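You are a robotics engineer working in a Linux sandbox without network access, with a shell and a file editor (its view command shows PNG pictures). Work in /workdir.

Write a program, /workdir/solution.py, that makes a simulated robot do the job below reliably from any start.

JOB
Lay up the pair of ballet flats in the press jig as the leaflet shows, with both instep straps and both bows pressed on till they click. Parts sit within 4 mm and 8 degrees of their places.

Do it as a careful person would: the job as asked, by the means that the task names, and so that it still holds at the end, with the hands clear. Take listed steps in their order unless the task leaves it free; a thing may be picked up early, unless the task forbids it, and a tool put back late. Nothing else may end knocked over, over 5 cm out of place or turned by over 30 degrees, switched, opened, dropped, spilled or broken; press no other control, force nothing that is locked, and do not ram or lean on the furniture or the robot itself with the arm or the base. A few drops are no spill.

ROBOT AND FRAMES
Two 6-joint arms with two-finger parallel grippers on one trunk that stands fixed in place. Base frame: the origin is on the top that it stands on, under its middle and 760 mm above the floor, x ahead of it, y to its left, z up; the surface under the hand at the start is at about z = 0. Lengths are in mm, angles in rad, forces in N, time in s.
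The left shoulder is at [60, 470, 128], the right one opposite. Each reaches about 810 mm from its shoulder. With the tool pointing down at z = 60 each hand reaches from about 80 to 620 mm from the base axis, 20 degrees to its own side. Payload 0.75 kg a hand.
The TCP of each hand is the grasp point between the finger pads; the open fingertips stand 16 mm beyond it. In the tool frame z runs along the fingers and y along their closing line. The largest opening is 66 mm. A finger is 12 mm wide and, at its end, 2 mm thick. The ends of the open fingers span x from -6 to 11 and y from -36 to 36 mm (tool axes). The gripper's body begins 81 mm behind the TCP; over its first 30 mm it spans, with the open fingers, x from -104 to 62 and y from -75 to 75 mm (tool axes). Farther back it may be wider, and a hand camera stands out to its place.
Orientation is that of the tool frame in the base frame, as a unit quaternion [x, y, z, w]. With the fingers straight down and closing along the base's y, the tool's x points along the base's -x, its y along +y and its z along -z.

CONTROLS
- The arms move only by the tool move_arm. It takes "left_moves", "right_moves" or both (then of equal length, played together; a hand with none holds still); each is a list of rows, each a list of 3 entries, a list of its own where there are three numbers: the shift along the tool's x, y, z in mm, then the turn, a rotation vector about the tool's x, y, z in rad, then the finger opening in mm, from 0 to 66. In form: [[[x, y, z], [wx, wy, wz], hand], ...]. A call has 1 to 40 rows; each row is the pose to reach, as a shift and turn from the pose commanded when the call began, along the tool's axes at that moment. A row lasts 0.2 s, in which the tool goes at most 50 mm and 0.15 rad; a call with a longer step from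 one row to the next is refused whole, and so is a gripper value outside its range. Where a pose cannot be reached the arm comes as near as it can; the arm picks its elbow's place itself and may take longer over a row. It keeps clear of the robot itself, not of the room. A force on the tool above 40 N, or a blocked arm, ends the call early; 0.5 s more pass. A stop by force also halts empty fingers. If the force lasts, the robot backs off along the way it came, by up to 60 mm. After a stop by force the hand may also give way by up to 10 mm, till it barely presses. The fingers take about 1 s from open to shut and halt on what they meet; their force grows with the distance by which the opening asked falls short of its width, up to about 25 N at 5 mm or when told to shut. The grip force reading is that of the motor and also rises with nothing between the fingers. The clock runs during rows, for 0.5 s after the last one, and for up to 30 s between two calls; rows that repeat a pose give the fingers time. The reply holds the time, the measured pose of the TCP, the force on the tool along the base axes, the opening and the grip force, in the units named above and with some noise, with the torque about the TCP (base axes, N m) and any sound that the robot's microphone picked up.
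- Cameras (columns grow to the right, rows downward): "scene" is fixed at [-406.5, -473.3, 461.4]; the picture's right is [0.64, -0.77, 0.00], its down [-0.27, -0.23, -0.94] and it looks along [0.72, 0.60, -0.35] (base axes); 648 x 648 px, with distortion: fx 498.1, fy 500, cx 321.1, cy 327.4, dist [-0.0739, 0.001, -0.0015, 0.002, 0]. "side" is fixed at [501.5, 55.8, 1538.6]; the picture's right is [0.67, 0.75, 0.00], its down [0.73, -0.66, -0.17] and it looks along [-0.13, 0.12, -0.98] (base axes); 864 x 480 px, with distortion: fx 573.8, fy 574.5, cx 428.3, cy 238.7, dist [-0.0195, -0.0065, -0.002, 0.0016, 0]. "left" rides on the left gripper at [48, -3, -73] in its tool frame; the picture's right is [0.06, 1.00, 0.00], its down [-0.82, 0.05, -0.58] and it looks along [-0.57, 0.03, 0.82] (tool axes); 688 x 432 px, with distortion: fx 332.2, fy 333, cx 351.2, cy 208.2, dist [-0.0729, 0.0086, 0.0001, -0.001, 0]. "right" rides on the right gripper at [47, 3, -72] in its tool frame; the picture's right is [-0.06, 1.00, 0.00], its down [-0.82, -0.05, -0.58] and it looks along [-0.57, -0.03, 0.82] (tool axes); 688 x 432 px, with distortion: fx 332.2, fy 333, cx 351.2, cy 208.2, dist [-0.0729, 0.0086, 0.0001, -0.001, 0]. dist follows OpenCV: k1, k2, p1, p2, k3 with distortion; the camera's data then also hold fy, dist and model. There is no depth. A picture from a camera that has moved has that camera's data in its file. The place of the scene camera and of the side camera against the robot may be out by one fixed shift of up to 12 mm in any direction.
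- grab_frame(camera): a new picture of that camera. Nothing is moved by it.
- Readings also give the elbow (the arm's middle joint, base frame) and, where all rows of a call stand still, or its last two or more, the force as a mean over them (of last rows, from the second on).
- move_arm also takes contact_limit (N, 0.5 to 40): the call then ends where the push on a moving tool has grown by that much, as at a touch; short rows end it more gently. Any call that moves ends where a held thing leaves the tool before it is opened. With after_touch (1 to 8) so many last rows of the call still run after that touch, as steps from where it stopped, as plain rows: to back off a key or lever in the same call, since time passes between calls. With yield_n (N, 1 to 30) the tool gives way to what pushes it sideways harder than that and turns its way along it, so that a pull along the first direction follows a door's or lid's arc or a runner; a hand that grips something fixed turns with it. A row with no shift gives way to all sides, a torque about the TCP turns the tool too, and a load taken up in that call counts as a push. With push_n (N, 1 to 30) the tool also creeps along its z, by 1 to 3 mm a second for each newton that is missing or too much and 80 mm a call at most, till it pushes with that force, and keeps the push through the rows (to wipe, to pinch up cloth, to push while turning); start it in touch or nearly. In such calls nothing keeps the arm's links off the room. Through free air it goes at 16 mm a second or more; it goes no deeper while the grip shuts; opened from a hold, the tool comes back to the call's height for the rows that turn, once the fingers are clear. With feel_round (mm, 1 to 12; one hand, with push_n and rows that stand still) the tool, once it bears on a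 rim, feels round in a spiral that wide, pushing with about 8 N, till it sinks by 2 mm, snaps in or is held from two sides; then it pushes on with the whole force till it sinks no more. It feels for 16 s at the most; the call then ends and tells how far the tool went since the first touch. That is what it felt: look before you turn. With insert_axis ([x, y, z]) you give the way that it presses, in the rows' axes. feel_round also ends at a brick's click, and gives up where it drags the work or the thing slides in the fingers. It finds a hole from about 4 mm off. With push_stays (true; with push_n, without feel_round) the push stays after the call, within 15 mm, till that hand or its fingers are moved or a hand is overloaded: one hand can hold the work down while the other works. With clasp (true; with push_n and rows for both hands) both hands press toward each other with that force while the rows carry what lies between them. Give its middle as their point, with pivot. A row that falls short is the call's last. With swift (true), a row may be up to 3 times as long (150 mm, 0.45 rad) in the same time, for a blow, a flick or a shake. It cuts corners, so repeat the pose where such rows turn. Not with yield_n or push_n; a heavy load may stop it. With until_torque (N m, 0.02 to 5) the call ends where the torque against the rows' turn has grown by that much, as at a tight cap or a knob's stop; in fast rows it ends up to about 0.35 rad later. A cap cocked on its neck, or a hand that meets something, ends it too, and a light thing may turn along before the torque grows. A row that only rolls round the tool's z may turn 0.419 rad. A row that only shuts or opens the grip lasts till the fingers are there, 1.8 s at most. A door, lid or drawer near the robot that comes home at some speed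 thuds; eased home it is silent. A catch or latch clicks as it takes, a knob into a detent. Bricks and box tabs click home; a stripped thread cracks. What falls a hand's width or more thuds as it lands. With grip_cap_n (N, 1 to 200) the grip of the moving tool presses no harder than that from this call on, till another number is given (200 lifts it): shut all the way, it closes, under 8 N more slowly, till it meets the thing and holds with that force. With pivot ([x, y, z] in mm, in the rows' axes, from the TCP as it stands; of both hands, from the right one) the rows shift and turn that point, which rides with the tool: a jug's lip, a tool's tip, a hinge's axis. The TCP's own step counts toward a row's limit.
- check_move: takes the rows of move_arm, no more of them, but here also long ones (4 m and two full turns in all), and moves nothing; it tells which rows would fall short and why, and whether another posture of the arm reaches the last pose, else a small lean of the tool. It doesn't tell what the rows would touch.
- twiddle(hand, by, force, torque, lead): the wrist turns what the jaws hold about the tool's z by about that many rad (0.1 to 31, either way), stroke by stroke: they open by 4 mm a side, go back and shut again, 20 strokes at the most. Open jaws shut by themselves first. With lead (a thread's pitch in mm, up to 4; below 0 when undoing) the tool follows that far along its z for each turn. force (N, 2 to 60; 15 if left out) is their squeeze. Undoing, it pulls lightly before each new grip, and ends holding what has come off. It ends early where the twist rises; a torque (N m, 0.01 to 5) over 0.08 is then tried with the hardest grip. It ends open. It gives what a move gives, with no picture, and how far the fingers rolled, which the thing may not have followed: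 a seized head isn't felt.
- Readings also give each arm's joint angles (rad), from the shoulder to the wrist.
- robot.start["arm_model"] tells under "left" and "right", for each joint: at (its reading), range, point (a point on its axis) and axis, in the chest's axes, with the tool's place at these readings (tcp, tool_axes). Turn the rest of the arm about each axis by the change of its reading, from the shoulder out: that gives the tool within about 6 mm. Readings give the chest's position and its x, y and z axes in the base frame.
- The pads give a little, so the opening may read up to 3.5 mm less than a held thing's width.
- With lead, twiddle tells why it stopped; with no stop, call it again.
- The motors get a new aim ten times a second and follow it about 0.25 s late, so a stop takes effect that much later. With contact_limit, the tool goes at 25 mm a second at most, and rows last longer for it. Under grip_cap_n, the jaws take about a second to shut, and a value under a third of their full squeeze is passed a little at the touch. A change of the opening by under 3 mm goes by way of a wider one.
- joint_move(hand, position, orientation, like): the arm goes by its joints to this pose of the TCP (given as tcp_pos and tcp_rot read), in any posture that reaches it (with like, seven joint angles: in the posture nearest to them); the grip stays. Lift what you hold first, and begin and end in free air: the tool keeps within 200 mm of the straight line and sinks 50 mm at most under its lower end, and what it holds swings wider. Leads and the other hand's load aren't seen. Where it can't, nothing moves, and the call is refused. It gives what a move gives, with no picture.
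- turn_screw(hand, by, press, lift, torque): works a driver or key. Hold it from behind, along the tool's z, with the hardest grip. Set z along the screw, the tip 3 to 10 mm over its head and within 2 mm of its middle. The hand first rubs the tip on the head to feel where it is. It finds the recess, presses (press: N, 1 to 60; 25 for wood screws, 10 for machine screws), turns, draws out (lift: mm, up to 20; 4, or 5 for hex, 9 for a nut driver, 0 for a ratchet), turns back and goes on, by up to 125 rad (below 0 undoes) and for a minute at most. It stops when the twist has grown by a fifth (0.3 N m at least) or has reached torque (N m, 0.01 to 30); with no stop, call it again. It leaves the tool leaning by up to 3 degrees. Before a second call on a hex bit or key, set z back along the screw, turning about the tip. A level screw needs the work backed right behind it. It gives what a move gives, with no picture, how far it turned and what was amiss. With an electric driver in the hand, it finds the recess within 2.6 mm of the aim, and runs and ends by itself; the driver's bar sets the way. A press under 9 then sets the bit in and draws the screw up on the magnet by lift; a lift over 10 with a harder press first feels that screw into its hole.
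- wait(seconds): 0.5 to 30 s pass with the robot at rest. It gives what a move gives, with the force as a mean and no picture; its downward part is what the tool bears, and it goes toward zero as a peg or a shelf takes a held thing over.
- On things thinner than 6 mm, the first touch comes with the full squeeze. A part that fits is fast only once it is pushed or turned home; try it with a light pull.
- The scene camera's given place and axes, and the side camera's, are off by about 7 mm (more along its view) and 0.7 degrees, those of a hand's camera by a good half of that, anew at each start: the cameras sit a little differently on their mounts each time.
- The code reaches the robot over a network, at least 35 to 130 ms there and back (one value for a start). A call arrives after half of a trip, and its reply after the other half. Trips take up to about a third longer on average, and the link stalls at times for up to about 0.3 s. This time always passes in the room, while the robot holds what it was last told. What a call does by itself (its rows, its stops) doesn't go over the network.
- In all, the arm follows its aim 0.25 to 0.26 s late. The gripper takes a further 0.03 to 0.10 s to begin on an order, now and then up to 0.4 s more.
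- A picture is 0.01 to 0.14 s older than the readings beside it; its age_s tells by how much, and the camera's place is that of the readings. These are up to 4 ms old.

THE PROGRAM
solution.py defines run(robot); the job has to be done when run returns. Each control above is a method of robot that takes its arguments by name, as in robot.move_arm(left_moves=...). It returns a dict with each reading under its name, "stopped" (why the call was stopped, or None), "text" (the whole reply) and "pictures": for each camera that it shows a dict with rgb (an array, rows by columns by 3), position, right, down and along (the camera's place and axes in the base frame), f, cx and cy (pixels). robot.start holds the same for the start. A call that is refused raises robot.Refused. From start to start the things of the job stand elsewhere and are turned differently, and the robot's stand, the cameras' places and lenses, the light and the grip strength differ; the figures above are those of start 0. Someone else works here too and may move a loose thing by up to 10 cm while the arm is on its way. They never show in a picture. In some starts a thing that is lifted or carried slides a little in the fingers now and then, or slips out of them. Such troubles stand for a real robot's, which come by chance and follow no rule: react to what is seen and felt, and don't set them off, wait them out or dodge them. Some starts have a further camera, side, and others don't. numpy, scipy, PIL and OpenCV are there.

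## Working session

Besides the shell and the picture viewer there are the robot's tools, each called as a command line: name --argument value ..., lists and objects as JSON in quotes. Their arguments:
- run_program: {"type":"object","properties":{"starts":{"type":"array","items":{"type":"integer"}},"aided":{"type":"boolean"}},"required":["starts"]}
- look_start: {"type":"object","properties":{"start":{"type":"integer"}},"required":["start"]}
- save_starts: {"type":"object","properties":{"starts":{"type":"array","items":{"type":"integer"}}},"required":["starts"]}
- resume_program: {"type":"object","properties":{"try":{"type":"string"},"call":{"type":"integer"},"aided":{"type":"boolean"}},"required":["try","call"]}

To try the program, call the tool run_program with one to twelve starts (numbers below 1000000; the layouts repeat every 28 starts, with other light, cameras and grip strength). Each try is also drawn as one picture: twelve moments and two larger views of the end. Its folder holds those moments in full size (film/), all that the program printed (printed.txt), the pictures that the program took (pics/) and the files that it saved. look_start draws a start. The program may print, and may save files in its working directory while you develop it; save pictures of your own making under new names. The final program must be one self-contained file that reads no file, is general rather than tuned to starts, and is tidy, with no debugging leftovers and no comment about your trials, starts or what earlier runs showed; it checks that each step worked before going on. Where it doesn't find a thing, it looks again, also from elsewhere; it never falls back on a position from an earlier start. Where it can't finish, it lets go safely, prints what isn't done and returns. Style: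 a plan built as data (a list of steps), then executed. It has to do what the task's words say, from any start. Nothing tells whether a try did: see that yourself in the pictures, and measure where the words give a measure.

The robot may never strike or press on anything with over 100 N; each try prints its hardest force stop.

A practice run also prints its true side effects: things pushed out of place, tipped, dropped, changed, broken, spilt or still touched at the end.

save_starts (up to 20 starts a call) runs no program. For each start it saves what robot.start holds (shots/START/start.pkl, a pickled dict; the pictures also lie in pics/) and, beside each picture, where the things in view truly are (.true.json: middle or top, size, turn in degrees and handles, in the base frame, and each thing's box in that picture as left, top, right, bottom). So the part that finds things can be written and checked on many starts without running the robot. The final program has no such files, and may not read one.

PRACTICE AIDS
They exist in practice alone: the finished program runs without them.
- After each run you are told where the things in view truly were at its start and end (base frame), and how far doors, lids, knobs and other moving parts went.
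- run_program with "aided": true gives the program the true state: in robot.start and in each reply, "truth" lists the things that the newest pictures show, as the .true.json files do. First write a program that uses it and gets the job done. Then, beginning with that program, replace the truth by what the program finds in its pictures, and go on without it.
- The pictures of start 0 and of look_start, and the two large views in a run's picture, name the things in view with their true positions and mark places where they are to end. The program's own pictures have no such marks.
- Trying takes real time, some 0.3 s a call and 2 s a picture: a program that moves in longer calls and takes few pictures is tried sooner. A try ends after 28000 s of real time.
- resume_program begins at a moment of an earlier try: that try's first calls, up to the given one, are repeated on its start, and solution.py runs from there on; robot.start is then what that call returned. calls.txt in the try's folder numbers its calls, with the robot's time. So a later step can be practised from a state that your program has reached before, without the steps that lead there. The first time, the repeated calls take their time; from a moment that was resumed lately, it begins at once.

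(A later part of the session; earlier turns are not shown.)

```bash
cd /workdir; cat src/a_geom.py src/b_colours.py src/c_mesh.py; cat parts_t.py
```

```text
import collections
import contextlib
import functools
import itertools
import re

import cv2
import numpy as np
from scipy.interpolate import CubicSpline
from scipy.ndimage import gaussian_filter1d, maximum_filter1d
from scipy.spatial import Delaunay
from scipy.spatial.transform import Rotation


# ---------------------------------------------------------------- poses (4 x 4, mm)

def pose(position=(0, 0, 0), rotation=None):
    T = np.eye(4)
    T[:3, 3] = position
    if rotation is not None:
        T[:3, :3] = rotation
    return T


def rot_y(a):
    c, s = np.cos(a), np.sin(a)
    return np.array([[c, 0, s], [0, 1, 0], [-s, 0, c]])


def rot_z(a):
    c, s = np.cos(a), np.sin(a)
    return np.array([[c, -s, 0], [s, c, 0], [0, 0, 1]])


def flat(x, y, z=0.0, yaw=0.0):
    return pose((x, y, z), rot_z(yaw))


def inv(T):
    return pose(-T[:3, :3].T @ T[:3, 3], T[:3, :3].T)


def carry(T, points):
    return np.asarray(points, float) @ T[:3, :3].T + T[:3, 3]


def step_pose(step):
    """The pose that a shift and a rotation vector stand for."""
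    return pose(step[:3], cv2.Rodrigues(np.array(step[3:6], float))[0])


def pose_step(T):
    return np.r_[T[:3, 3], Rotation.from_matrix(T[:3, :3]).as_rotvec()]


def skew(v):
    return np.array([[0, -v[2], v[1]], [v[2], 0, -v[0]], [-v[1], v[0], 0]])


def adjoint(T):
    """Rewrites a small step in the frame T as a step in T's parent frame."""
    R = T[:3, :3]
    return np.block([[R, skew(T[:3, 3]) @ R], [np.zeros((3, 3)), R]])


def heading(T):
    return np.arctan2(T[1, 0], T[0, 0])


def lean(T):
    return np.arccos(np.clip(T[2, 2], -1, 1))


def gap(A, B):
    """How far apart two poses lie in plan."""
    return np.linalg.norm(A[:2, 3] - B[:2, 3])


def wrap(a):
    return (a + np.pi) % (2 * np.pi) - np.pi


def unit(v):
    return v / np.maximum(np.linalg.norm(v, axis=-1, keepdims=True), 1e-9)


# ---------------------------------------------------------------- materials

# Red and blue against green with their spread, and the brightness against the bench with its spread; all logarithms.
MATERIALS = {
    "bench": (0.00, 0.00, 0.10, 0.00, 0.40),
    "plate": (-0.01, 0.05, 0.10, -0.20, 0.30),
    "rubber": (-0.06, 0.08, 0.10, -0.60, 0.20),
    "finger": (0.02, 0.04, 0.12, -1.60, 0.40),
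    "paper": (0.03, 0.01, 0.10, 0.15, 0.30),
    "print": (0.02, 0.02, 0.14, -0.30, 0.30),
    "heel": (0.38, -0.27, 0.11, -0.90, 0.35),
    "sole": (0.20, -0.31, 0.09, -0.20, 0.40),
    "pocket": (0.21, -0.32, 0.11, -0.55, 0.40),
    "wood": (0.22, -0.30, 0.09, -0.30, 0.40),
    "steel": (-0.03, 0.05, 0.13, -0.50, 0.25),
    "cushion": (-0.45, -0.22, 0.12, -0.25, 0.40),
    "insole": (0.075, -0.10, 0.07, 0.12, 0.30),
    "window": (0.22, -0.29, 0.16, -0.50, 0.40),
    "gel": (-0.73, 0.41, 0.18, -0.30, 0.40),
    "pink": (0.74, 0.20, 0.16, -0.55, 0.55),
    "lining": (0.21, -0.12, 0.16, -0.80, 0.40),
    "piping": (0.16, 0.03, 0.14, 0.15, 0.30),
    "gold": (0.26, -0.80, 0.22, -0.65, 0.60),
    "ribbon": (0.02, 0.01, 0.08, 0.15, 0.15),
}
MATERIAL_NUMBER = {name: number for number, name in enumerate(MATERIALS)}
MATERIAL_TABLE = np.array(list(MATERIALS.values()))


# ---------------------------------------------------------------- meshes

class Mesh:
    """Triangles of one material (and another on their backs), with the edges between them."""

    def __init__(self, points, faces, material, back=None, marks=True):
        self.points, self.faces = np.asarray(points, float), np.asarray(faces)
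        self.material, self.back, self.marks = material, back or material, marks
        shared = {}
        for index, (a, b, c) in enumerate(self.faces):
            for i, j, third in ((a, b, c), (b, c, a), (c, a, b)):
                shared.setdefault((min(i, j), max(i, j)), []).append((index, third))
        self.edges = np.array(list(shared))
        self.edge_faces = np.array([[s[0][0], s[-1][0]] for s in shared.values()])
        self.edge_third = np.array([s[0][1] for s in shared.values()])


def ring(outline, z):
    return np.c_[outline, np.broadcast_to(z, len(outline))]


def loft(rings, material, caps=(True, True), closed=True, **options):
    """The surface through a row of rings that run anticlockwise, from the bottom up."""
    n, points, faces = len(rings[0]), list(np.vstack(rings)), []
    for k in range(len(rings) - 1):
        for i in range(n if closed else n - 1):
            a, b = k * n + i, k * n + (i + 1) % n
            faces += [(a, b, b + n), (a, b + n, a + n)]
    for wanted, k, order in zip(caps, (0, len(rings) - 1), (-1, 1)):
        if wanted:
            points.append(rings[k].mean(0))
            faces += [(k * n + i, k * n + (i + 1) % n, len(points) - 1)[::order] for i in range(n)]
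    return Mesh(points, faces, material, **options)


def grown(outline, by):
    along = unit(unit(np.roll(outline, -1, 0) - outline) + unit(outline - np.roll(outline, 1, 0)))
    return outline + by * np.c_[along[:, 1], -along[:, 0]]


def outset(outline, steps):
    """Rings that follow an outline, each by so much farther out and at its height."""
    return [ring(grown(outline, by), z) for by, z in steps]


def slab(outline, bottom, top, material, bevel=0.0, **options):
    return loft(outset(outline, [(0, bottom), (0, top - bevel)] + [(-bevel, top)] * bool(bevel)), material, **options)


def patch(outline, z, material):
    """A flat patch that stands for the shaded mouth of a pocket or hole."""
    return loft([ring(outline, z + 0.05)], material, caps=(False, True))


def pierced(outline, z, holes, material):
    """A flat face with holes in it."""
    holes = [np.linspace(hole, np.roll(hole, -1, 0), 3, endpoint=False, axis=1).reshape(-1, 2) for hole in holes]
    points = np.vstack([outline] + holes)
    faces = Delaunay(points).simplices
    within = [[cv2.pointPolygonTest(np.float32(shape), centre, False) > 0 for centre in points[faces].mean(1).tolist()]
              for shape in [outline] + holes]
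    return Mesh(ring(points, z), faces[np.sum(within, 0) == 1], material, marks=False)


def rounded(length, width, radius, x=0.0, y=0.0, steps=3):
    corners = []
    for k, (sx, sy) in enumerate(((1, 1), (-1, 1), (-1, -1), (1, -1))):
        a = (k + np.linspace(0, 1, steps)) * np.pi / 2
        corners.append(np.c_[x + sx * (length / 2 - radius) + radius * np.cos(a),
                             y + sy * (width / 2 - radius) + radius * np.sin(a)])
    return np.vstack(corners)


def circle(radius, x=0.0, y=0.0, steps=12):
    a = np.arange(steps) * 2 * np.pi / steps
    return np.c_[x + radius * np.cos(a), y + radius * np.sin(a)]


def d_shape(length, width, radius, x=0.0, y=0.0):
    """A heel's outline: square in front, half round behind."""
    a = np.linspace(np.pi / 2, 3 * np.pi / 2, 17)
    back = np.c_[x - length / 2 + width / 2 * (1 + np.cos(a)), y + width / 2 * np.sin(a)]
    box = rounded(length, width, radius, x, y, 4)
    return np.vstack([box[:4], back, box[-4:]])


def smooth(knots, between=3):
    knots = np.asarray(knots, float)
    curve = CubicSpline(np.arange(len(knots) + 1), np.vstack([knots, knots[:1]]), bc_type="periodic")
    return curve(np.arange(len(knots) * between) / between)


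def mirrored(mesh):
    return Mesh(mesh.points * [1, -1, 1], mesh.faces[:, ::-1], mesh.material, mesh.back, mesh.marks)


# ---------------------------------------------------------------- the things of the job
# Each in its own frame: x towards the toe, y to the left, z up from its underside; handed ones for the left foot.

LAST = [(§94.7, §-7.4), (§93.5, §2.5), (§85.0, §14.1), (§70.7, §23.3), (§55.4, §28.7), (§38.3, §31.3), (§19.8, §29.9), (§-5.5, §25.5),
        (§-39.5, §22.9), (§-69.2, §22.2), (§-88.4, §15.9), (§-94.9, §0.0), (§-88.4, §-15.8), (§-68.7, §-21.8), (§-39.7, §-20.4),
        (§-15.9, §-19.8), (§5.8, §-23.4), (§25.6, §-29.1), (§45.3, §-32.1), (§63.5, §-29.7), (§79.1, §-24.6), (§90.7, §-16.1)]
UPPER_BULGE = [(§94.4, §-7.4, §21.0), (§92.4, §2.0, §21.9), (§83.6, §12.5, §23.4), (§69.4, §20.7, §24.7), (§54.6, §25.6, §25.8),
               (§38.0, §28.7, §26.3), (§20.1, §27.4, §25.4), (§-4.9, §23.3, §24.1), (§-39.9, §21.4, §24.5), (§-69.8, §21.6, §26.7),
               (§-86.2, §17.4, §28.2), (§-95.4, §0.0, §28.5), (§-86.4, §-17.3, §28.0), (§-69.9, §-21.5, §26.0), (§-40.0, §-20.2, §23.3),
               (§-14.9, §-20.1, §22.3), (§5.2, §-23.7, §22.6), (§25.2, §-29.0, §23.1), (§46.1, §-31.7, §23.0), (§63.4, §-29.2, §22.5),
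               (§79.1, §-24.3, §21.7), (§90.7, §-15.9, §20.9)]
TOPLINE = [(§38.6, §-1.0, §28.6), (§37.7, §3.9, §28.5), (§34.2, §10.0, §28.0), (§27.9, §14.9, §27.4), (§20.2, §17.7, §27.2),
           (§10.0, §19.6, §27.6), (§-4.0, §20.0, §28.9), (§-19.9, §19.3, §30.8), (§-44.8, §18.9, §34.6), (§-70.7, §18.8, §40.0),
           (§-86.7, §15.3, §43.0), (§-95.0, §-0.2, §44.0), (§-86.6, §-15.1, §43.2), (§-70.9, §-19.1, §39.5), (§-45.2, §-18.2, §34.2),
           (§-25.2, §-17.1, §31.2), (§-8.1, §-17.8, §29.5), (§5.8, §-18.7, §29.5), (§17.8, §-18.8, §28.8), (§27.6, §-16.3, §28.7),
           (§34.0, §-11.8, §28.5), (§37.9, §-5.8, §28.5)]
LEAFLET_LEAN = 0.53
LEAFLET_SHOES = [(-128, 48), (-108, 78), (-118, 68), (-94, 37), (-74, 68), (-84, 57), (85, 73), (116, 73), (44, 160), (69, 152)]
INSOLE_ON_TRAY = np.array([-5.0, -37.0])
NEST = np.array([-3.4, 52.0])
PLATE_TOP, RIM_TOP, PAD_TOP, TRAY_TOP, PEDESTAL_TOP = §9.9, §14.7, §17.2, §5.1, 15.0
POCKET_FLOOR, SOLE_FLOOR, SOLE_TOP, INSOLE_TOP, LEDGE_TOP, STUD_TOP = §3.0, §6.4, §13.3, §2.4, §18.7, §31.5
HEEL_X, SHANK_X, CUSHION_X, GEL_X = §-73.4, §-18.9, §41.2, §-67.5
LEDGES, STUD = (§-11.9, §1.6), (§51.1, §-2.3)


def jig_meshes():
    meshes = [slab(rounded(§226.5, §198.0, 1, §-1.9, steps=2), 0, PLATE_TOP, "plate", §0.4)]
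    for y in (NEST[1], -NEST[1]):
        inner = d_shape(§51.6, §47.8, §4.1, HEEL_X, y)
        rim = outset(inner, ((§4.3, PLATE_TOP), (§4.2, RIM_TOP), (§1.3, RIM_TOP), (0, PLATE_TOP)))
        meshes += [slab(rounded(§123.6, §55.1, 1.5, §25.4, y, 2), PLATE_TOP, PAD_TOP, "rubber", §0.4),
                   loft(rim, "rubber", caps=(False, False))]
    return meshes


def tray_meshes():
    pedestals = ((19, 16, -75.5, 43), (28, 22, -13.5, 43), (36, 8, 59, 43), (8, 32, -55, -37), (8, 32, 42, -37))
    return [slab(rounded(189.6, 134.6, 0.5, steps=2), 0, TRAY_TOP, "wood")] + [
        slab(rounded(length, width, 0.2, x, y, 2), TRAY_TOP, PEDESTAL_TOP - 0.2, "wood", marks=False)
        for length, width, x, y in pedestals]


def sole_meshes():
    last, inside = smooth(LAST), §0.3
    wall = outset(last, ((§3.3, 0), (§3.3, 2), (§3.6, SOLE_TOP - 1), (§2.9, SOLE_TOP), (§2.4, SOLE_TOP), (inside, SOLE_FLOOR)))
    pockets = [circle(§3.7, §-78.9, steps=8), circle(§3.7, §-60.9, steps=8), rounded(§55.9, §13.5, §1.4, SHANK_X, §-0.2, 2),
               rounded(§44.1, §36.0, §3.7, CUSHION_X, §-0.4)]
    return [loft(wall, "sole", caps=(True, False)), pierced(grown(last, inside), SOLE_FLOOR, pockets, "sole")] + [
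        loft(outset(outline, ((-0.2, POCKET_FLOOR), (0, SOLE_FLOOR))), "pocket", caps=(True, False)) for outline in pockets]


def insole_meshes():
    return [slab(smooth(LAST), 0, INSOLE_TOP, "insole"), patch(rounded(§30.8, §24.8, §4.4, GEL_X), INSOLE_TOP, "window")]


def upper_meshes():
    last, bulge, top = smooth(LAST), smooth(UPPER_BULGE), smooth(TOPLINE)
    foot, hem = outset(last, ((§-0.2, 0), (§-2.0, 0)))
    skin = [(1 - s) ** 2 * foot + 2 * s * (1 - s) * bulge + s * s * top for s in np.linspace(0, 1, 6)]
    tube = [(§0.9 * np.cos(a), top[:, 2] + §1.5 * np.sin(a)) for a in np.linspace(-0.5, 1.5, 7) * np.pi]
    pin = outset(circle(§2.0, *STUD), ((0, STUD_TOP), (0, STUD_TOP + §2.1), (-1, STUD_TOP + §3.2)))
    return [loft(skin, "pink", caps=(False, False), back="lining"), loft([hem, foot], "lining", caps=(False, False)),
            loft(outset(top[:, :2], tube), "piping", caps=(False, False)), loft(pin, "gold"),
            slab(circle(§5.4, *STUD, 16), §28.9, STUD_TOP, "gold", §0.4)] + [
        slab(rounded(§13.5, 7, 0.5, LEDGES[0], LEDGES[1] + y * §24.9, 2), §15.6, LEDGE_TOP, "gold", §0.2) for y in (1, -1)]


def strap_meshes():
    half = np.array([(§27.2, 0), (§27.3, §5.0), (§27.4, §10.4), (§26.8, §14.6), (§24.9, §18.9), (§21.8, §22.5), (§17.3, §25.6), (§12.1, §27.9),
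                     (§6.1, §29.2)])
    outer = np.vstack([half, [(0, §29.7)], half[::-1] * [-1, 1]])
    inner = outer + §2.5 * unit(np.gradient(outer, axis=0))[:, ::-1] * [-1, 1]
    x = §5.9
    cuts = np.array([[[x, *i], [x, *o], [-x, *o], [-x, *i]] for o, i in zip(outer, inner)])
    return [loft(cuts, "pink", closed=False), loft(cuts[:, [3, 0]], "insole", (False, False), closed=False, marks=False)]


def bow_meshes():
    half = np.array([(§3.0, §5.1), (§8.8, §15.1), (§7.8, §17.8)])
    plan = np.vstack([half, [(0, §18.8)], half[::-1] * [-1, 1]])
    wing = loft(outset(plan, ((§-1.1, 0), (0, §1.3), (0, §7.0), (§-1.9, §9.2))), "ribbon")
    knot = outset(circle(§5.3, steps=16), ((§-0.5, 0), (0, 1), (0, §7.6), (§-1.0, §8.9), (§-1.9, §9.8)))
    return [wing, mirrored(wing), loft(knot, "gold")]


def on_leaflet(points):
    """Points of the sheet, given to the right of its middle and up from its foot, in the easel's frame."""
    right, up = np.asarray(points, float).T
    return np.c_[up * np.sin(LEAFLET_LEAN), -right, up * np.cos(LEAFLET_LEAN)]


def leaflet_meshes():
    def sheet(corners, material, forward):
        return Mesh(on_leaflet(corners) - [forward, 0, 0], [(0, 1, 2), (0, 2, 3)], material)

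    return [sheet([(-210, 6), (210, 6), (210, 303), (-210, 303)], "paper", 0),
            sheet([(70.5, 18), (130.5, 18), (130.5, 86), (70.5, 86)], "print", 0.1),
            sheet([(-150, 41), (-87, 19), (-52, 73), (-115, 93)], "print", 0.1)]


BUILDERS = {
    "jig": jig_meshes,
    "leaflet": leaflet_meshes,
    "tray": tray_meshes,
    "heel": lambda: [slab(d_shape(§49.9, §46.0, §3.3), 0, §7.4, "heel", §0.3)],
    "sole": sole_meshes,
    "shank": lambda: [slab(rounded(§54.0, §11.4, 0.5, steps=2), 0, §1.2, "steel")],
    "cushion": lambda: [slab(rounded(§41.5, §33.7, §3.6, steps=4), 0, §3.8, "cushion", §0.6)],
    "insole": insole_meshes,
    "gel": lambda: [slab(rounded(§29.0, §23.1, §5.0, steps=4), 0, §5.6, "gel", §0.8)],
    "upper": upper_meshes,
    "strap": strap_meshes,
    "bow": bow_meshes,
}
HANDED = ("sole", "insole", "upper")
SAME_TURNED_ROUND = ("shank", "cushion", "gel", "strap", "bow")
# The parts that may topple when they fall: by how many quarter turns about their y they can then come to rest.
TOPPLES = {"heel": (1, 2), "strap": (1, 2), "bow": (1, 2)}


def resting(points, angle):
    """The pose that turns these points about y, and then sets them on the ground over the origin."""
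    turned = points @ rot_y(angle).T
    return pose((-(turned[:, 0].min() + turned[:, 0].max()) / 2, 0, -turned[:, 2].min()), rot_y(angle))


@functools.lru_cache(None)
def meshes_of(kind, side=1, topple=0):
    if topple:
        T = resting(points_of(kind), topple * np.pi / 2)
        return [Mesh(carry(T, mesh.points), mesh.faces, mesh.material, mesh.back, mesh.marks) for mesh in meshes_of(kind)]
    return BUILDERS[kind]() if side > 0 else [mirrored(mesh) for mesh in meshes_of(kind)]


@functools.lru_cache(None)
def points_of(kind, side=1, topple=0):
    return np.vstack([mesh.points for mesh in meshes_of(kind, side, topple)])
```

```bash
cd /workdir; cat src/d_kinematics.py src/e_picture.py
```

```text
# ---------------------------------------------------------------- the arms' geometry

HANDS = ("left", "right")
SIDE = {"left": 1, "right": -1}
UPPER_ARM = np.array([59.55, 0.0, 300.0])
FOREARM, WRIST_TO_TCP = 300.0, 199.75
JOINT_LOW = np.array([-3.0, -1.75, 0.42, -2.9, 0.3, -2.98])
JOINT_HIGH = np.array([3.0, 1.17, 3.0, 2.9, 2.17, 2.98])
TOOL_DOWN = np.diag([-1.0, 1.0, -1.0])


def shoulder(hand):
    return np.array([60.0, 470.0 * SIDE[hand], 128.0])


def linkage(hand, q):
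    """The tool's pose, and a point on each joint's axis with that axis."""
    sign = -SIDE[hand]
    waist = rot_z(sign * q[0])
    upper = waist @ rot_y(q[1])
    fore = upper @ rot_y(q[2])
    rolled = fore @ rot_z(sign * q[3])
    bent = rolled @ rot_y(q[4])
    base = shoulder(hand)
    elbow = base + upper @ UPPER_ARM
    wrist = elbow + fore[:, 2] * FOREARM
    axes = np.array([sign * waist[:, 2], waist[:, 1], waist[:, 1], sign * fore[:, 2], rolled[:, 1], sign * bent[:, 2]])
    tool = pose(wrist + bent[:, 2] * WRIST_TO_TCP, bent @ rot_z(sign * q[5]))
    return tool, np.array([base, base, elbow, wrist, wrist, wrist]), axes


def forward(hand, q):
    return linkage(hand, q)[0]


def jacobian(hand, q):
    """The tool's step, in its own frame, for a turn of each joint."""
    tool, points, axes = linkage(hand, q)
    R = tool[:3, :3]
    return np.vstack([(np.cross(axes, tool[:3, 3] - points) @ R).T, (axes @ R).T])


def inverse(hand, T):
    """The joint angles, elbow up, for a pose of the tool; None where it lies too far."""
    sign = -SIDE[hand]
    wrist = T[:3, 3] - T[:3, 2] * WRIST_TO_TCP - shoulder(hand)
    bearing, out = np.arctan2(wrist[1], wrist[0]), np.hypot(wrist[0], wrist[1])
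    length, crank = np.linalg.norm(UPPER_ARM), np.arctan2(UPPER_ARM[0], UPPER_ARM[2])
    cosine = (wrist @ wrist - length ** 2 - FOREARM ** 2) / (2 * length * FOREARM)
    if abs(cosine) > 1:
        return None
    bend = np.arccos(cosine)
    lift = np.arctan2(out, wrist[2]) - np.arctan2(FOREARM * np.sin(bend), length + FOREARM * cosine) - crank
    M = (rot_z(bearing) @ rot_y(lift + bend + crank)).T @ T[:3, :3]
    return np.array([sign * bearing, lift, bend + crank, sign * np.arctan2(M[1, 2], M[0, 2]),
                     np.arccos(np.clip(M[2, 2], -1, 1)), sign * np.arctan2(M[2, 1], -M[2, 0])])


def joint_room(q):
    """The least angle by which the joints stay inside their ranges."""
    return -1.0 if q is None else min((q - JOINT_LOW).min(), (JOINT_HIGH - q).min())


# ---------------------------------------------------------------- pictures and their edges

# The outline of the finger on the tool's +y side as its camera sees it, with the gripper shut, and what it hides.
FINGER_OUTLINE = np.array([(-25.9, 6.65, -50), (-2.04, -0.13, 15.23), (7.99, 0.17, 16.18), (16.46, 22.22, -29)])
FINGER_COVER = (np.vstack([(-29.6, 7.7, -60), FINGER_OUTLINE[1:], (-26, 60, -50)]),
                np.array([(24.7, 5, -45.3), (24.7, 120, -45.3), (-26, 120, -56), (-26, 6, -56)]))


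def finger_points(points, opening):
    points = points + [0, opening / 2, 0]
    return points, points * [1, -1, 1]


def given_pose(data):
    axes = Rotation.from_matrix(np.array([data["right"], data["down"], data["along"]]).T)
    return pose(data["position"], axes.as_matrix())


class Picture:
    """A hand camera's picture, balanced so that the bench is a plain grey."""

    def __init__(self, data, cast=None):
        self.matrix = np.array([[data["f"], 0, data["cx"]], [0, data.get("fy", data["f"]), data["cy"]], [0, 0, 1]])
        self.dist = np.array(data.get("dist", np.zeros(5)), float)
        self.focal = data["f"]
        self.given_pose = given_pose(data)
        self.size = np.array(data["rgb"].shape[1::-1])
        self.bench = self.bench_colour(data["rgb"])
        cast = self.bench if cast is None else cast
        self.rgb = np.asarray(data["rgb"], np.float32) * np.float32(cast.mean() / cast)
        self.clear = np.ones(self.rgb.shape[:2], np.uint8)

    @staticmethod
    def bench_colour(rgb):
        pixels = rgb[:rgb.shape[0] * 2 // 3:4, ::4].reshape(-1, 3).astype(float)
        plain = (np.abs(tint(pixels)) < 0.22).all(1) & (pixels.min(1) > 70) & (pixels.max(1) < 250)
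        return np.median(pixels[plain], 0) if plain.sum() > 50 else np.full(3, 150.0)

    def hide_fingers(self, mount, opening):
        for corners in FINGER_COVER:
            border = np.linspace(corners, np.roll(corners, -1, 0), 12, axis=1).reshape(-1, 3)
            for points in finger_points(border, opening):
                cv2.fillPoly(self.clear, [self.pixels(carry(inv(mount), points)).round().astype(np.int32)], 0)
        self.clear = cv2.erode(self.clear, np.ones((7, 7)), borderValue=0)

    def pixels(self, points):
        """Where points, given in the camera's frame, show."""
        depth = np.maximum(points[..., 2], 1e-3)
        x, y = np.clip(points[..., 0] / depth, -1.6, 1.6), np.clip(points[..., 1] / depth, -1.6, 1.6)
        k1, k2, p1, p2, k3 = self.dist.tolist()
        (fx, _, cx), (_, fy, cy), _ = self.matrix.tolist()
        r2 = x * x + y * y
        radial = 1 + r2 * (k1 + r2 * (k2 + r2 * k3)) + 2 * (p1 * y + p2 * x)
        return np.stack([(x * radial + p2 * r2) * fx + cx, (y * radial + p1 * r2) * fy + cy], -1)

    def rays(self, pixels):
        xy = cv2.undistortPoints(np.asarray(pixels, float).reshape(-1, 1, 2), self.matrix, self.dist)[:, 0]
        return np.c_[xy, np.ones(len(xy))]

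    def sample(self, layer, points, method=cv2.INTER_NEAREST):
        """The values of a layer of the picture at these points; 0 outside of it."""
        shape = points.shape[:-1]
        if not points.size:
            return np.zeros(shape + layer.shape[2:], layer.dtype)
        uv = self.pixels(points).astype(np.float32).reshape(shape[0], -1, 2)
        return cv2.remap(layer, uv, None, method).reshape(shape + layer.shape[2:])

    def shows(self, points):
        return self.sample(self.clear, points) > 0

    def colours(self, points):
        return self.sample(self.rgb, points, cv2.INTER_LINEAR)

    def layer(self, material):
        """From 0 to 1: how much each pixel looks like the material."""
        number, rgb = MATERIAL_NUMBER[material], cv2.blur(self.rgb, (2, 2))
        levels = np.linspace(-1.5, 1.5, 301)
        table = np.float32(likeness(np.stack(np.meshgrid(levels, levels), -1), number, 0.45))
        alike = cv2.remap(table, (tint(rgb) + 1.5) * 100, None, cv2.INTER_NEAREST)
        brightness, slack = MATERIALS[material][3:]
        off = (np.log((rgb[..., 0] + rgb[..., 1] + rgb[..., 2] + 24) / float(self.bench.sum() + 24)) - brightness) / slack
        return np.minimum(1.6 * alike * np.exp(-0.125 * (off * off) ** 2), 1) * self.clear


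def tint(rgb):
    """Red and blue against green, as logarithms: nearly the same in light and shade."""
    return np.log((rgb[..., ::2] + 8) / (rgb[..., 1:2] + 8))


def likeness(tints, materials, slack=1.0):
    """From 0 to 1: how well tints fit the materials with these numbers."""
    centre, spread = MATERIAL_TABLE[materials, :2], slack * MATERIAL_TABLE[materials, 2:3]
    hue = unit(centre)
    off = tints - centre
    along = (off * hue).sum(-1, keepdims=True)
    looser = spread + 0.3 * slack * np.linalg.norm(centre, axis=-1, keepdims=True)
    return np.exp(-0.5 * ((((off - along * hue) / spread) ** 2).sum(-1) + ((along / looser) ** 2)[..., 0]))


def cast_rays(pieces, rays):
    """The depth and the material that each ray meets first among meshes, each given with its points in view."""
    depth, material = np.full(len(rays), np.inf), np.full(len(rays), MATERIAL_NUMBER["bench"])
    for mesh, points in pieces:
        xy = points[:, :2] / np.maximum(points[:, 2:], 1e-3)
        near = np.flatnonzero(((rays[:, :2] >= xy.min(0)) & (rays[:, :2] <= xy.max(0))).all(1))
        if not len(near):
            continue
        a, b, c = points[mesh.faces].transpose(1, 0, 2)
        sides = np.stack([np.cross(a, b), np.cross(b, c), np.cross(c, a)])
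        volume = (sides[0] * c).sum(1)
        shares = np.float32(rays[near]) @ np.float32(sides * np.sign(volume)[:, None]).transpose(0, 2, 1)
        ray, face = np.nonzero(shares.min(0) > 0)
        reach = np.abs(volume[face]) / shares[:, ray, face].sum(0)
        order = np.argsort(-reach)
        order = order[reach[order] < depth[near[ray[order]]]]
        depth[near[ray[order]]] = reach[order]
        material[near[ray[order]]] = np.where(volume[face[order]] < 0, MATERIAL_NUMBER[mesh.material], MATERIAL_NUMBER[mesh.back])
    return depth, material


def pieces_of(meshes, T):
    return [(mesh, carry(T, mesh.points)) for mesh in meshes]


class Marks:
    """Points on a thing's outlines, in its own frame, with the materials inside and outside of each."""

    def __init__(self, points, tangents, inner, outer):
        self.points, self.tangents, self.inner, self.outer = points, tangents, inner, outer

    @classmethod
    def in_sight(cls, picture, meshes, T, others, most=260):
        """The marks of meshes at the pose T in the camera's frame that neither they nor the other pieces hide."""
        own, rows = pieces_of(meshes, T), []
        for mesh, points in (piece for piece in own if piece[0].marks):
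            a, b, c = points[mesh.faces].transpose(1, 0, 2)
            facing = ((np.cross(a, b) * c).sum(1) < 0)[mesh.edge_faces]
            outline = (facing[:, 0] != facing[:, 1]) | (mesh.edge_faces[:, 0] == mesh.edge_faces[:, 1])
            edges = outline & (points[mesh.edges][..., 2] > 10).all(1)
            rows.append(points[np.c_[mesh.edges, mesh.edge_third][edges]])
        start, end, third = np.vstack(rows).transpose(1, 0, 2)
        lengths = np.linalg.norm(end / end[:, 2:] - start / start[:, 2:], axis=1) * picture.focal
        total = np.r_[0, np.cumsum(np.minimum(lengths, 600))]
        stations = np.arange(1.0, total[-1], np.clip(total[-1] / most, 2.5, 8))
        k = np.searchsorted(total, stations, side="right") - 1
        points = start[k] + ((stations - total[k]) / np.diff(total)[k])[:, None] * (end - start)[k]
        shown = picture.shows(points)
        points, k = points[shown], k[shown]
        tangents = unit(end - start)[k]
        tangents *= np.where((np.cross(points, tangents) * third[k]).sum(1) > 0, -1, 1)[:, None]
        rays, normals = rays_and_normals(points, tangents)
        depth, material = cast_rays(own + others, np.vstack([rays + normals * k / picture.focal for k in (-0.05, -1.5, 1.5)]))
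        depth, material = depth.reshape(3, -1), material.reshape(3, -1)
        keep = (depth[0] > points[:, 2] - 2.0) & (material[1] != material[2])
        keep &= np.isin(material[1], [MATERIAL_NUMBER[mesh.material] for mesh in meshes])
        keep &= (material[2] != MATERIAL_NUMBER["lining"]) | (material[1] != MATERIAL_NUMBER["pink"])
        return cls(carry(inv(T), points[keep]), tangents[keep] @ T[:3, :3], material[1, keep], material[2, keep])

    @classmethod
    def of_fingers(cls, opening):
        shares = (np.linspace(0.1, 0.97, 30), np.linspace(0.15, 0.85, 8), np.linspace(0.03, 0.75, 24))
        sides = np.diff(FINGER_OUTLINE, axis=0)
        points = np.vstack([corner + share[:, None] * side for corner, side, share in zip(FINGER_OUTLINE, sides, shares)])
        tangents = np.repeat(unit(sides), [len(share) for share in shares], axis=0)
        count = 2 * len(points)
        return cls(np.vstack(finger_points(points, opening)), np.vstack([-tangents, tangents * [1, -1, 1]]),
                   np.full(count, MATERIAL_NUMBER["finger"]), np.full(count, MATERIAL_NUMBER["bench"]))

    def slopes(self, picture, T):
        """By how many pixels each mark moves outwards for a step of the thing in its own frame."""
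        points = carry(T, self.points)
        _, normals = rays_and_normals(points, self.tangents @ T[:3, :3].T)
        pull = np.c_[normals[:, :2], -(normals * points).sum(1) / points[:, 2]] * picture.focal / points[:, 2:] @ T[:3, :3]
        return np.c_[pull, np.cross(self.points, pull)]

    def strengths(self, picture, T, reach):
        """How much each pixel across the marks looks like their edge, and where exactly such an edge would lie."""
        rays, normals = rays_and_normals(carry(T, self.points), self.tangents @ T[:3, :3].T)
        along = np.c_[-normals[:, 1], normals[:, 0], normals[:, 2]] / picture.focal
        line = rays[:, None] + normals[:, None] * np.arange(-reach - 3, reach + 4)[None, :, None] / picture.focal
        profile = sum(picture.colours(line + along[:, None] * k) for k in (-1.2, 0, 1.2)) / 3
        slope = (profile[:, 2:] - profile[:, :-2]) / 2
        size, tints = np.linalg.norm(slope, axis=2), tint(profile)
        own, distinct = likeness(tints, self.inner[:, None]), 1 - likeness(MATERIAL_TABLE[self.outer, :2], self.inner)[:, None]
        fit = (0.15 + own[:, 1:-5]) * (0.5 + likeness(tints[:, 5:-1], self.outer[:, None])) / 1.72
        fit *= 1 - 0.85 * distinct ** 2 * own[:, 6:]
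        brighter = (MATERIAL_TABLE[self.outer, 3] - MATERIAL_TABLE[self.inner, 3])[:, None]
        fit *= np.where((np.abs(brighter) > 0.33) & (slope[:, 2:-2].sum(2) * brighter < 0), 0.15 + 0.7 * distinct ** 4, 1.0)
        low, middle, high = size[:, 1:-3], size[:, 2:-2], size[:, 3:-1]
        fit *= (middle >= low) & (middle > high) & (middle > 2.5) & picture.shows(line[:, 3:-3])
        offsets = np.arange(-reach, reach + 1) + 0.5 * (low - high) / np.minimum(low - 2 * middle + high, -1e-6)
        return np.minimum(fit * middle / (middle + 12) / 0.35, 1.5), offsets

    def edges(self, picture, T, reach):
        """For each mark how many pixels outwards its likeliest edge lies, and a weight from 0 to 1."""
        strength, offsets = self.strengths(picture, T, reach)
        best = (strength * np.exp(-0.5 * (np.arange(-reach, reach + 1) / (0.8 * reach)) ** 2)).argmax(1)
        index = np.arange(len(best))
        weight = np.minimum(strength[index, best], 1)
        return np.where(weight > 0, offsets[index, best], 0), weight


def rays_and_normals(points, tangents):
    return points / points[:, 2:], np.c_[unit(np.cross(points, tangents)[:, :2]), np.zeros(len(points))]


def settle_on_edges(slopes, offsets, weights, prior, before, softness):
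    """The step that lays marks on their edges, given the step already taken from a prior; and the marks' weights."""
    step = np.zeros(6)
    for _ in range(4):
        robust = weights / (1 + ((offsets - slopes @ step) / softness) ** 2) ** 2
        step = np.linalg.solve(slopes.T @ (slopes * robust[:, None]) + prior, slopes.T @ (robust * offsets) - prior @ before)
        softness = max(0.8 * softness, 1.0)
    return step, robust


def fit_mount(views, mount):
    """Where the camera truly sits in the tool's frame, from pictures of the fingers at several openings."""
    T, first = inv(mount), mount
    prior = np.diag(np.repeat([5.0, 0.012], 3) ** -2.0) * 0.2
    for reach in (40, 25, 12, 6, 3, 3):
        parts = [(marks.slopes(picture, T), *marks.edges(picture, T, reach)) for picture, marks in views]
        slopes, offsets, weights = (np.concatenate(part) for part in zip(*parts))
        step, robust = settle_on_edges(slopes, offsets, weights, prior, pose_step(first @ T), reach)
        T = T @ step_pose(step)
    return inv(T), np.mean(robust > 0.2)


class Fit:
    """A thing's pose in a picture, found by its edges near an expected pose that has the given covariance."""

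    def __init__(self, picture, meshes, expected, covariance, others, dice):
        self.pose, self.quality, self.count = expected, 0.0, 0
        prior = np.linalg.inv(covariance)
        marks = Marks.in_sight(picture, meshes, expected, others)
        if len(marks.points) < 12:
            return
        slopes = marks.slopes(picture, expected)
        doubt = np.sqrt(np.percentile(((slopes @ covariance) * slopes).sum(1), 90))
        if doubt > 1.0:
            self.pose = expected @ step_pose(self.search(picture, marks, slopes, covariance, doubt, dice))
        for reach, anew in ((4, doubt > 1.0), (3, doubt > 4.0), (2, False)):
            if anew:
                marks = Marks.in_sight(picture, meshes, self.pose, others)
                if len(marks.points) < 12:
                    return
            slopes, (offsets, weights) = marks.slopes(picture, self.pose), marks.edges(picture, self.pose, reach)
            step, robust = settle_on_edges(slopes, offsets, weights, prior, pose_step(inv(expected) @ self.pose), 0.6 * reach)
            self.pose = self.pose @ step_pose(step)
        left = offsets - slopes @ step
        self.marks, self.count = marks, len(left)
        slack = np.hypot(0.85, 0.18 * picture.focal / carry(self.pose, marks.points)[:, 2])
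        self.quality = np.mean(np.minimum(weights / 0.4, 1) * np.exp(-0.5 * (left / slack) ** 2))
        self.information = slopes.T @ (slopes * robust[:, None])
        self.pull = slopes.T @ (robust * left)

    def search(self, picture, marks, slopes, covariance, doubt, dice):
        """The best of many steps, drawn ever closer round the best ones so far."""
        reach = int(min(3 * doubt + 3, 60))
        strength = np.float32(marks.strengths(picture, self.pose, reach)[0])
        every = max(len(slopes) // 120, 1)
        strength, scaled = strength[::every], slopes[::every] @ np.linalg.cholesky(covariance)
        rows, best, blur = np.arange(len(scaled)), np.zeros((1, 6)), max(doubt / 3, 1.0)
        for turn in range(4 + int(np.log2(blur) * 2)):
            layer = gaussian_filter1d(maximum_filter1d(strength, 2 * int(blur / 2) + 1, axis=1), blur, axis=1, mode="constant")
            layer /= np.percentile(layer.max(1), 75) + 1e-6
            shape = np.linalg.inv(np.eye(6) + (turn > 0) * scaled.T @ scaled / len(scaled) / blur ** 2 / 2)
            tries = best[dice.integers(len(best), size=900)] + dice.normal(size=(900, 6)) @ np.linalg.cholesky(shape).T
            tries[:len(best)] = best
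            place = np.clip(np.rint(tries @ scaled.T).astype(int) + reach, 0, 2 * reach)
            score = layer[rows, place].mean(1) - 0.004 * (tries ** 2).sum(1)
            best, blur = tries[np.argsort(-score)[:max(40 >> turn, 6)]], max(0.65 * blur, 0.8)
        return np.linalg.cholesky(covariance) @ best[0]
```

```bash
cd /workdir; cat src/f_world.py src/g_sight.py
```

```text
# ---------------------------------------------------------------- what is known of the arms and the things

def spread(across, up, tilt, turn):
    return np.array([across, across, up, tilt, tilt, turn])


# An arm's errors: its joints' zeros, its stand, its flange, and a part that wanders with the posture.
ARM_SPREAD = np.r_[0.04, 0.015, 0.015, 0.045, 0.04, 0.05, spread(6, 6, 0.006, 0.006), spread(0.6, 0.6, 0.004, 0.004),
                   spread(0.4, 0.4, 0.002, 0.002)]
ARM_SLOT = {hand: slice(24 * k, 24 * k + 24) for k, hand in enumerate(HANDS)}


class Thing:
    """A rigid thing with its pose: in the base frame, or in the tool's frame of the hand that holds it."""

    def __init__(self, kind, side, T, topple=0):
        self.kind, self.side, self.pose, self.topple = kind, side, T, topple
        self.holder, self.finder, self.quality = None, None, 0.0
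        self.covered, self.handled, self.relayed = False, False, False

    @property
    def meshes(self):
        return meshes_of(self.kind, self.side, self.topple)

    @property
    def points(self):
        return points_of(self.kind, self.side, self.topple)

    @property
    def size(self):
        return np.ptp(self.points, axis=0)


class World:
    """One Kalman filter over the errors of both arms and the poses of all things."""

    def __init__(self):
        self.errors = {hand: np.zeros(24) for hand in HANDS}
        self.mounts, self.postures, self.things = {}, {}, []
        self.covariance = np.diag(np.tile(ARM_SPREAD, 2) ** 2)

    @contextlib.contextmanager
    def supposing(self):
        """What is added or taken in within this block is undone after it."""
        things, covariance = list(self.things), self.covariance.copy()
        errors, poses = {hand: self.errors[hand].copy() for hand in HANDS}, [thing.pose for thing in things]
        postures = dict(self.postures)
        yield
        self.things, self.covariance, self.errors, self.postures = things, covariance, errors, postures
        for thing, T in zip(things, poses):
            thing.pose = T

    def start_anew(self, hand):
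        """Forgets the things that only this arm knows, and keeps its errors as a good guess only."""
        for thing in [thing for thing in self.things if thing.finder == hand]:
            self.forget(thing)
        slot = ARM_SLOT[hand]
        self.covariance[slot, slot] = 2 * self.covariance[slot, slot] + 0.01 * np.diag(ARM_SPREAD ** 2)

    def stand_and_flange(self, hand):
        errors, at = self.errors[hand], pose(shoulder(hand))
        return at @ step_pose(errors[6:12]) @ inv(at), step_pose(errors[12:18] + errors[18:])

    def tool(self, hand, q):
        """Where the tool truly is at these joint readings."""
        stand, flange = self.stand_and_flange(hand)
        return stand @ forward(hand, q + self.errors[hand][:6]) @ flange

    def joints(self, hand, T):
        """The joint readings at which the tool truly is at T; None where there are none."""
        stand, flange = self.stand_and_flange(hand)
        q = inverse(hand, inv(stand) @ T @ inv(flange))
        return None if q is None else q - self.errors[hand][:6]

    def slot(self, thing):
        first = 48 + 6 * self.things.index(thing)
        return slice(first, first + 6)

    def add(self, hand, q, thing, doubt):
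        """Adds a thing that this hand's camera has shown, so that its place in plan is as unsure as the hand's."""
        self.things.append(thing)
        self.covariance = np.pad(self.covariance, (0, 6))
        slopes = adjoint(inv(thing.pose) @ self.tool(hand, q)) @ self.tool_slopes(hand, q)
        slopes[2:5] = 0
        self.change_frame(thing, thing.pose, slopes, None)
        self.loosen(thing, doubt)

    def forget(self, thing):
        slot = self.slot(thing)
        self.covariance = np.delete(np.delete(self.covariance, slot, 0), slot, 1)
        self.things.remove(thing)

    def loosen(self, thing, doubt):
        self.covariance[self.slot(thing), self.slot(thing)] += np.diag(doubt ** 2)

    def wander(self, hand, q):
        """In a new posture, part of what the last pictures told about the tool's place no longer holds."""
        keep, self.postures[hand] = np.exp(-1.5 * np.linalg.norm(q - self.postures.get(hand, q))), q
        slot = slice(ARM_SLOT[hand].stop - 6, ARM_SLOT[hand].stop)
        self.errors[hand][18:] *= keep
        self.covariance[slot] *= keep
        self.covariance[:, slot] *= keep
        self.covariance[slot, slot] += np.diag(ARM_SPREAD[18:] ** 2 * (1 - keep ** 2))

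    def tool_slopes(self, hand, q):
        slopes = np.zeros((6, len(self.covariance)))
        slopes[:, ARM_SLOT[hand]] = np.hstack([jacobian(hand, q + self.errors[hand][:6]),
                                               adjoint(inv(self.tool(hand, q)) @ pose(shoulder(hand))), np.eye(6), np.eye(6)])
        return slopes

    def in_tool(self, hand, q, thing):
        """A thing's pose in the tool's frame, and how its step there hangs on the filter's state."""
        T = thing.pose if thing.holder else inv(self.tool(hand, q)) @ thing.pose
        slopes = np.zeros((6, len(self.covariance))) if thing.holder else -adjoint(inv(T)) @ self.tool_slopes(hand, q)
        slopes[:, self.slot(thing)] += np.eye(6)
        return T, slopes

    def change_frame(self, thing, T, slopes, holder):
        change = np.eye(len(self.covariance))
        change[self.slot(thing)] = slopes
        self.covariance = change @ self.covariance @ change.T
        thing.pose, thing.holder = T, holder

    def take(self, hand, q, thing):
        self.change_frame(thing, *self.in_tool(hand, q, thing), hand)

    def leave(self, hand, q, thing):
        slopes = adjoint(inv(thing.pose)) @ self.tool_slopes(hand, q)
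        slopes[:, self.slot(thing)] += np.eye(6)
        self.change_frame(thing, self.tool(hand, q) @ thing.pose, slopes, None)

    def seat(self, thing, base, place, doubt):
        """Puts a thing at this place in the frame of another."""
        slopes = np.zeros((6, len(self.covariance)))
        slopes[:, self.slot(base)] = adjoint(inv(place))
        self.change_frame(thing, base.pose @ place, slopes, None)
        self.loosen(thing, doubt)

    def update(self, slopes, information, pull):
        """Takes in a measurement of slopes @ state, given as its information matrix and that times its innovation."""
        linked = self.covariance @ slopes.T
        gain = linked @ np.linalg.inv(np.eye(len(pull)) + information @ slopes @ linked)
        state = gain @ pull
        self.covariance -= gain @ information @ linked.T
        self.covariance = (self.covariance + self.covariance.T) / 2
        for hand in HANDS:
            self.errors[hand] += state[ARM_SLOT[hand]]
        for thing, step in zip(self.things, state[48:].reshape(-1, 6)):
            thing.pose = thing.pose @ step_pose(step)

    def pin(self, thing, T, doubt):
        """Takes in that a thing's pose is T."""
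        slopes = np.zeros((6, len(self.covariance)))
        slopes[:, self.slot(thing)] = np.eye(6)
        self.update(slopes, np.diag(doubt ** -2.0), pose_step(inv(thing.pose) @ T) / doubt ** 2)

    def tie(self, thing, base, place, doubt):
        """Takes in that a thing lies at this place in the frame of another, unless that is too great a surprise."""
        now = inv(base.pose) @ thing.pose
        slopes = np.zeros((6, len(self.covariance)))
        slopes[:, self.slot(thing)], slopes[:, self.slot(base)] = np.eye(6), -adjoint(inv(now))
        step = pose_step(inv(now) @ place)
        if step @ np.linalg.solve(slopes @ self.covariance @ slopes.T + np.diag(doubt ** 2), step) > 40:
            return False
        self.update(slopes, np.diag(doubt ** -2.0), step / doubt ** 2)
        return True


# ---------------------------------------------------------------- following things in a picture

class Sight:
    """One picture of a hand's camera, with the joint readings and the opening at which it was taken."""

    def __init__(self, world, hand, q, picture, opening, dice):
        self.world, self.hand, self.q, self.picture, self.dice = world, hand, q, picture, dice
        self.fits = {}
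        picture.hide_fingers(world.mounts[hand], opening)

    @property
    def camera(self):
        return self.world.tool(self.hand, self.q) @ self.world.mounts[self.hand]

    @property
    def things(self):
        return [thing for thing in self.world.things if {thing.holder, thing.finder} <= {None, self.hand}]

    def expected(self, thing):
        return inv(self.world.mounts[self.hand] if thing.holder else self.camera) @ thing.pose

    def share_shown(self, thing):
        points = probes_of("leaflet")[0][0] if thing.kind == "leaflet" else thing.points
        return self.picture.shows(carry(self.expected(thing), points)).mean()

    def size_shown(self, thing):
        return self.share_shown(thing) * thing.size[:2].sum() / np.linalg.norm(self.expected(thing)[:3, 3])

    def cover(self, thing, material=None):
        """The pixels on which a thing should show, with a small margin; if it has this material, only those of it."""
        mask, T = np.zeros_like(self.picture.clear), self.expected(thing)
        shapes = [face for mesh in thing.meshes if mesh.material == material
                  for face in carry(T, mesh.points)[mesh.faces] if np.linalg.det(face) < 0] or [carry(T, thing.points)]
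        if thing.kind == "leaflet":
            shapes = [np.linspace(shapes[0][:4], np.roll(shapes[0][:4], 1, 0), 20).reshape(-1, 3)]
        for points in (points[points[:, 2] > 10] for points in shapes):
            if len(points) > 2:
                cv2.fillConvexPoly(mask, cv2.convexHull(np.int32(self.picture.pixels(points).round())), 1)
        return cv2.dilate(mask, np.ones((5, 5))) > 0

    def heights(self, pixels):
        """The heights of what should show at these pixels."""
        camera, rays = self.camera, self.picture.rays(pixels)
        pieces = [piece for thing in self.things if thing.kind != "leaflet" and self.share_shown(thing) > 0
                  for piece in pieces_of(thing.meshes, self.expected(thing))]
        depth = np.minimum(cast_rays(pieces, rays)[0], 1e4)
        return np.maximum(carry(camera, rays * depth[:, None])[:, 2], 0)

    def others(self, thing):
        """The pieces of the other things that may lie before or behind this one."""
        def box(points):
            xy = points[:, :2] / np.maximum(points[:, 2:], 1e-3)
            return xy.min(0), xy.max(0)

        low, high = box(carry(self.expected(thing), thing.points))
        pieces = []
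        for other in self.things:
            if other is not thing:
                T = self.expected(other)
                points = carry(T, other.points)
                start, end = box(points)
                if points[:, 2].max() > 10 and (start < high + 0.05).all() and (end > low - 0.05).all():
                    pieces += pieces_of(other.meshes, T)
        return pieces

    def fit(self, thing, extra=np.zeros(6)):
        """Fits a thing near its expected pose, which may be out by an extra doubt; tells how great a surprise that is."""
        self.world.wander(self.hand, self.q)
        _, slopes = self.world.in_tool(self.hand, self.q, thing)
        expected = self.expected(thing)
        narrow = slopes @ self.world.covariance @ slopes.T + self.floor(thing, expected)
        wide = narrow + np.diag(extra ** 2)
        fit = Fit(self.picture, thing.meshes, expected, wide, self.others(thing), self.dice)
        step = pose_step(inv(expected) @ fit.pose)
        fit.surprise, fit.jump = step @ np.linalg.solve(wide, step), step @ np.linalg.solve(narrow, step)
        return fit

    @staticmethod
    def floor(thing, T):
        """The covariance that no number of marks brings down, since shapes and edges are only known so well."""
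        size = thing.size[:2]
        ray = inv(T)[:3, 3]
        distance = np.linalg.norm(ray)
        blur = 0.1 + 0.0006 * distance
        floor = np.diag(np.r_[[blur] * 3, 3 * blur / size[1], 3 * blur / size[0], 1.5 * blur / size.max()] ** 2)
        floor[:3, :3] += np.outer(ray, ray) * (2 * blur / size.mean()) ** 2
        return floor

    def take_in(self, thing, fit):
        _, slopes = self.world.in_tool(self.hand, self.q, thing)
        pull = fit.information @ pose_step(inv(self.expected(thing)) @ fit.pose) + fit.pull
        damping = np.linalg.inv(np.eye(6) + fit.information @ self.floor(thing, fit.pose))
        self.world.update(slopes, damping @ fit.information, damping @ pull)

    def follow(self, thing, *extras):
        """Looks for a thing where it is expected, then ever farther off, and takes in what is seen."""
        extra, fit = None, self.fit(thing)
        for doubt in extras:
            if fit.quality > LOOKS[thing.kind].quality + 0.1 and fit.surprise < 12:
                break
            other = self.fit(thing, doubt)
            if other.surprise < 30 and (other.quality > fit.quality + 0.04 or fit.surprise > 12):
                extra, fit = doubt, other
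        self.fits[thing] = fit
        if fit.quality < 0.75 * LOOKS[thing.kind].quality or fit.surprise > 30:
            return False
        if extra is not None and fit.jump > 12:
            self.world.loosen(thing, extra)
        self.take_in(thing, fit)
        return True

    def follow_all(self, but=(), most=5):
        """Follows the things that show largest."""
        things = [thing for thing in self.things if not thing.holder and not thing.covered and thing not in but]
        things = [thing for thing in things if thing.kind != "leaflet" and self.share_shown(thing) > 0.2]
        return [thing for thing in sorted(things, key=self.size_shown, reverse=True)[:most] if self.follow(thing)]
```

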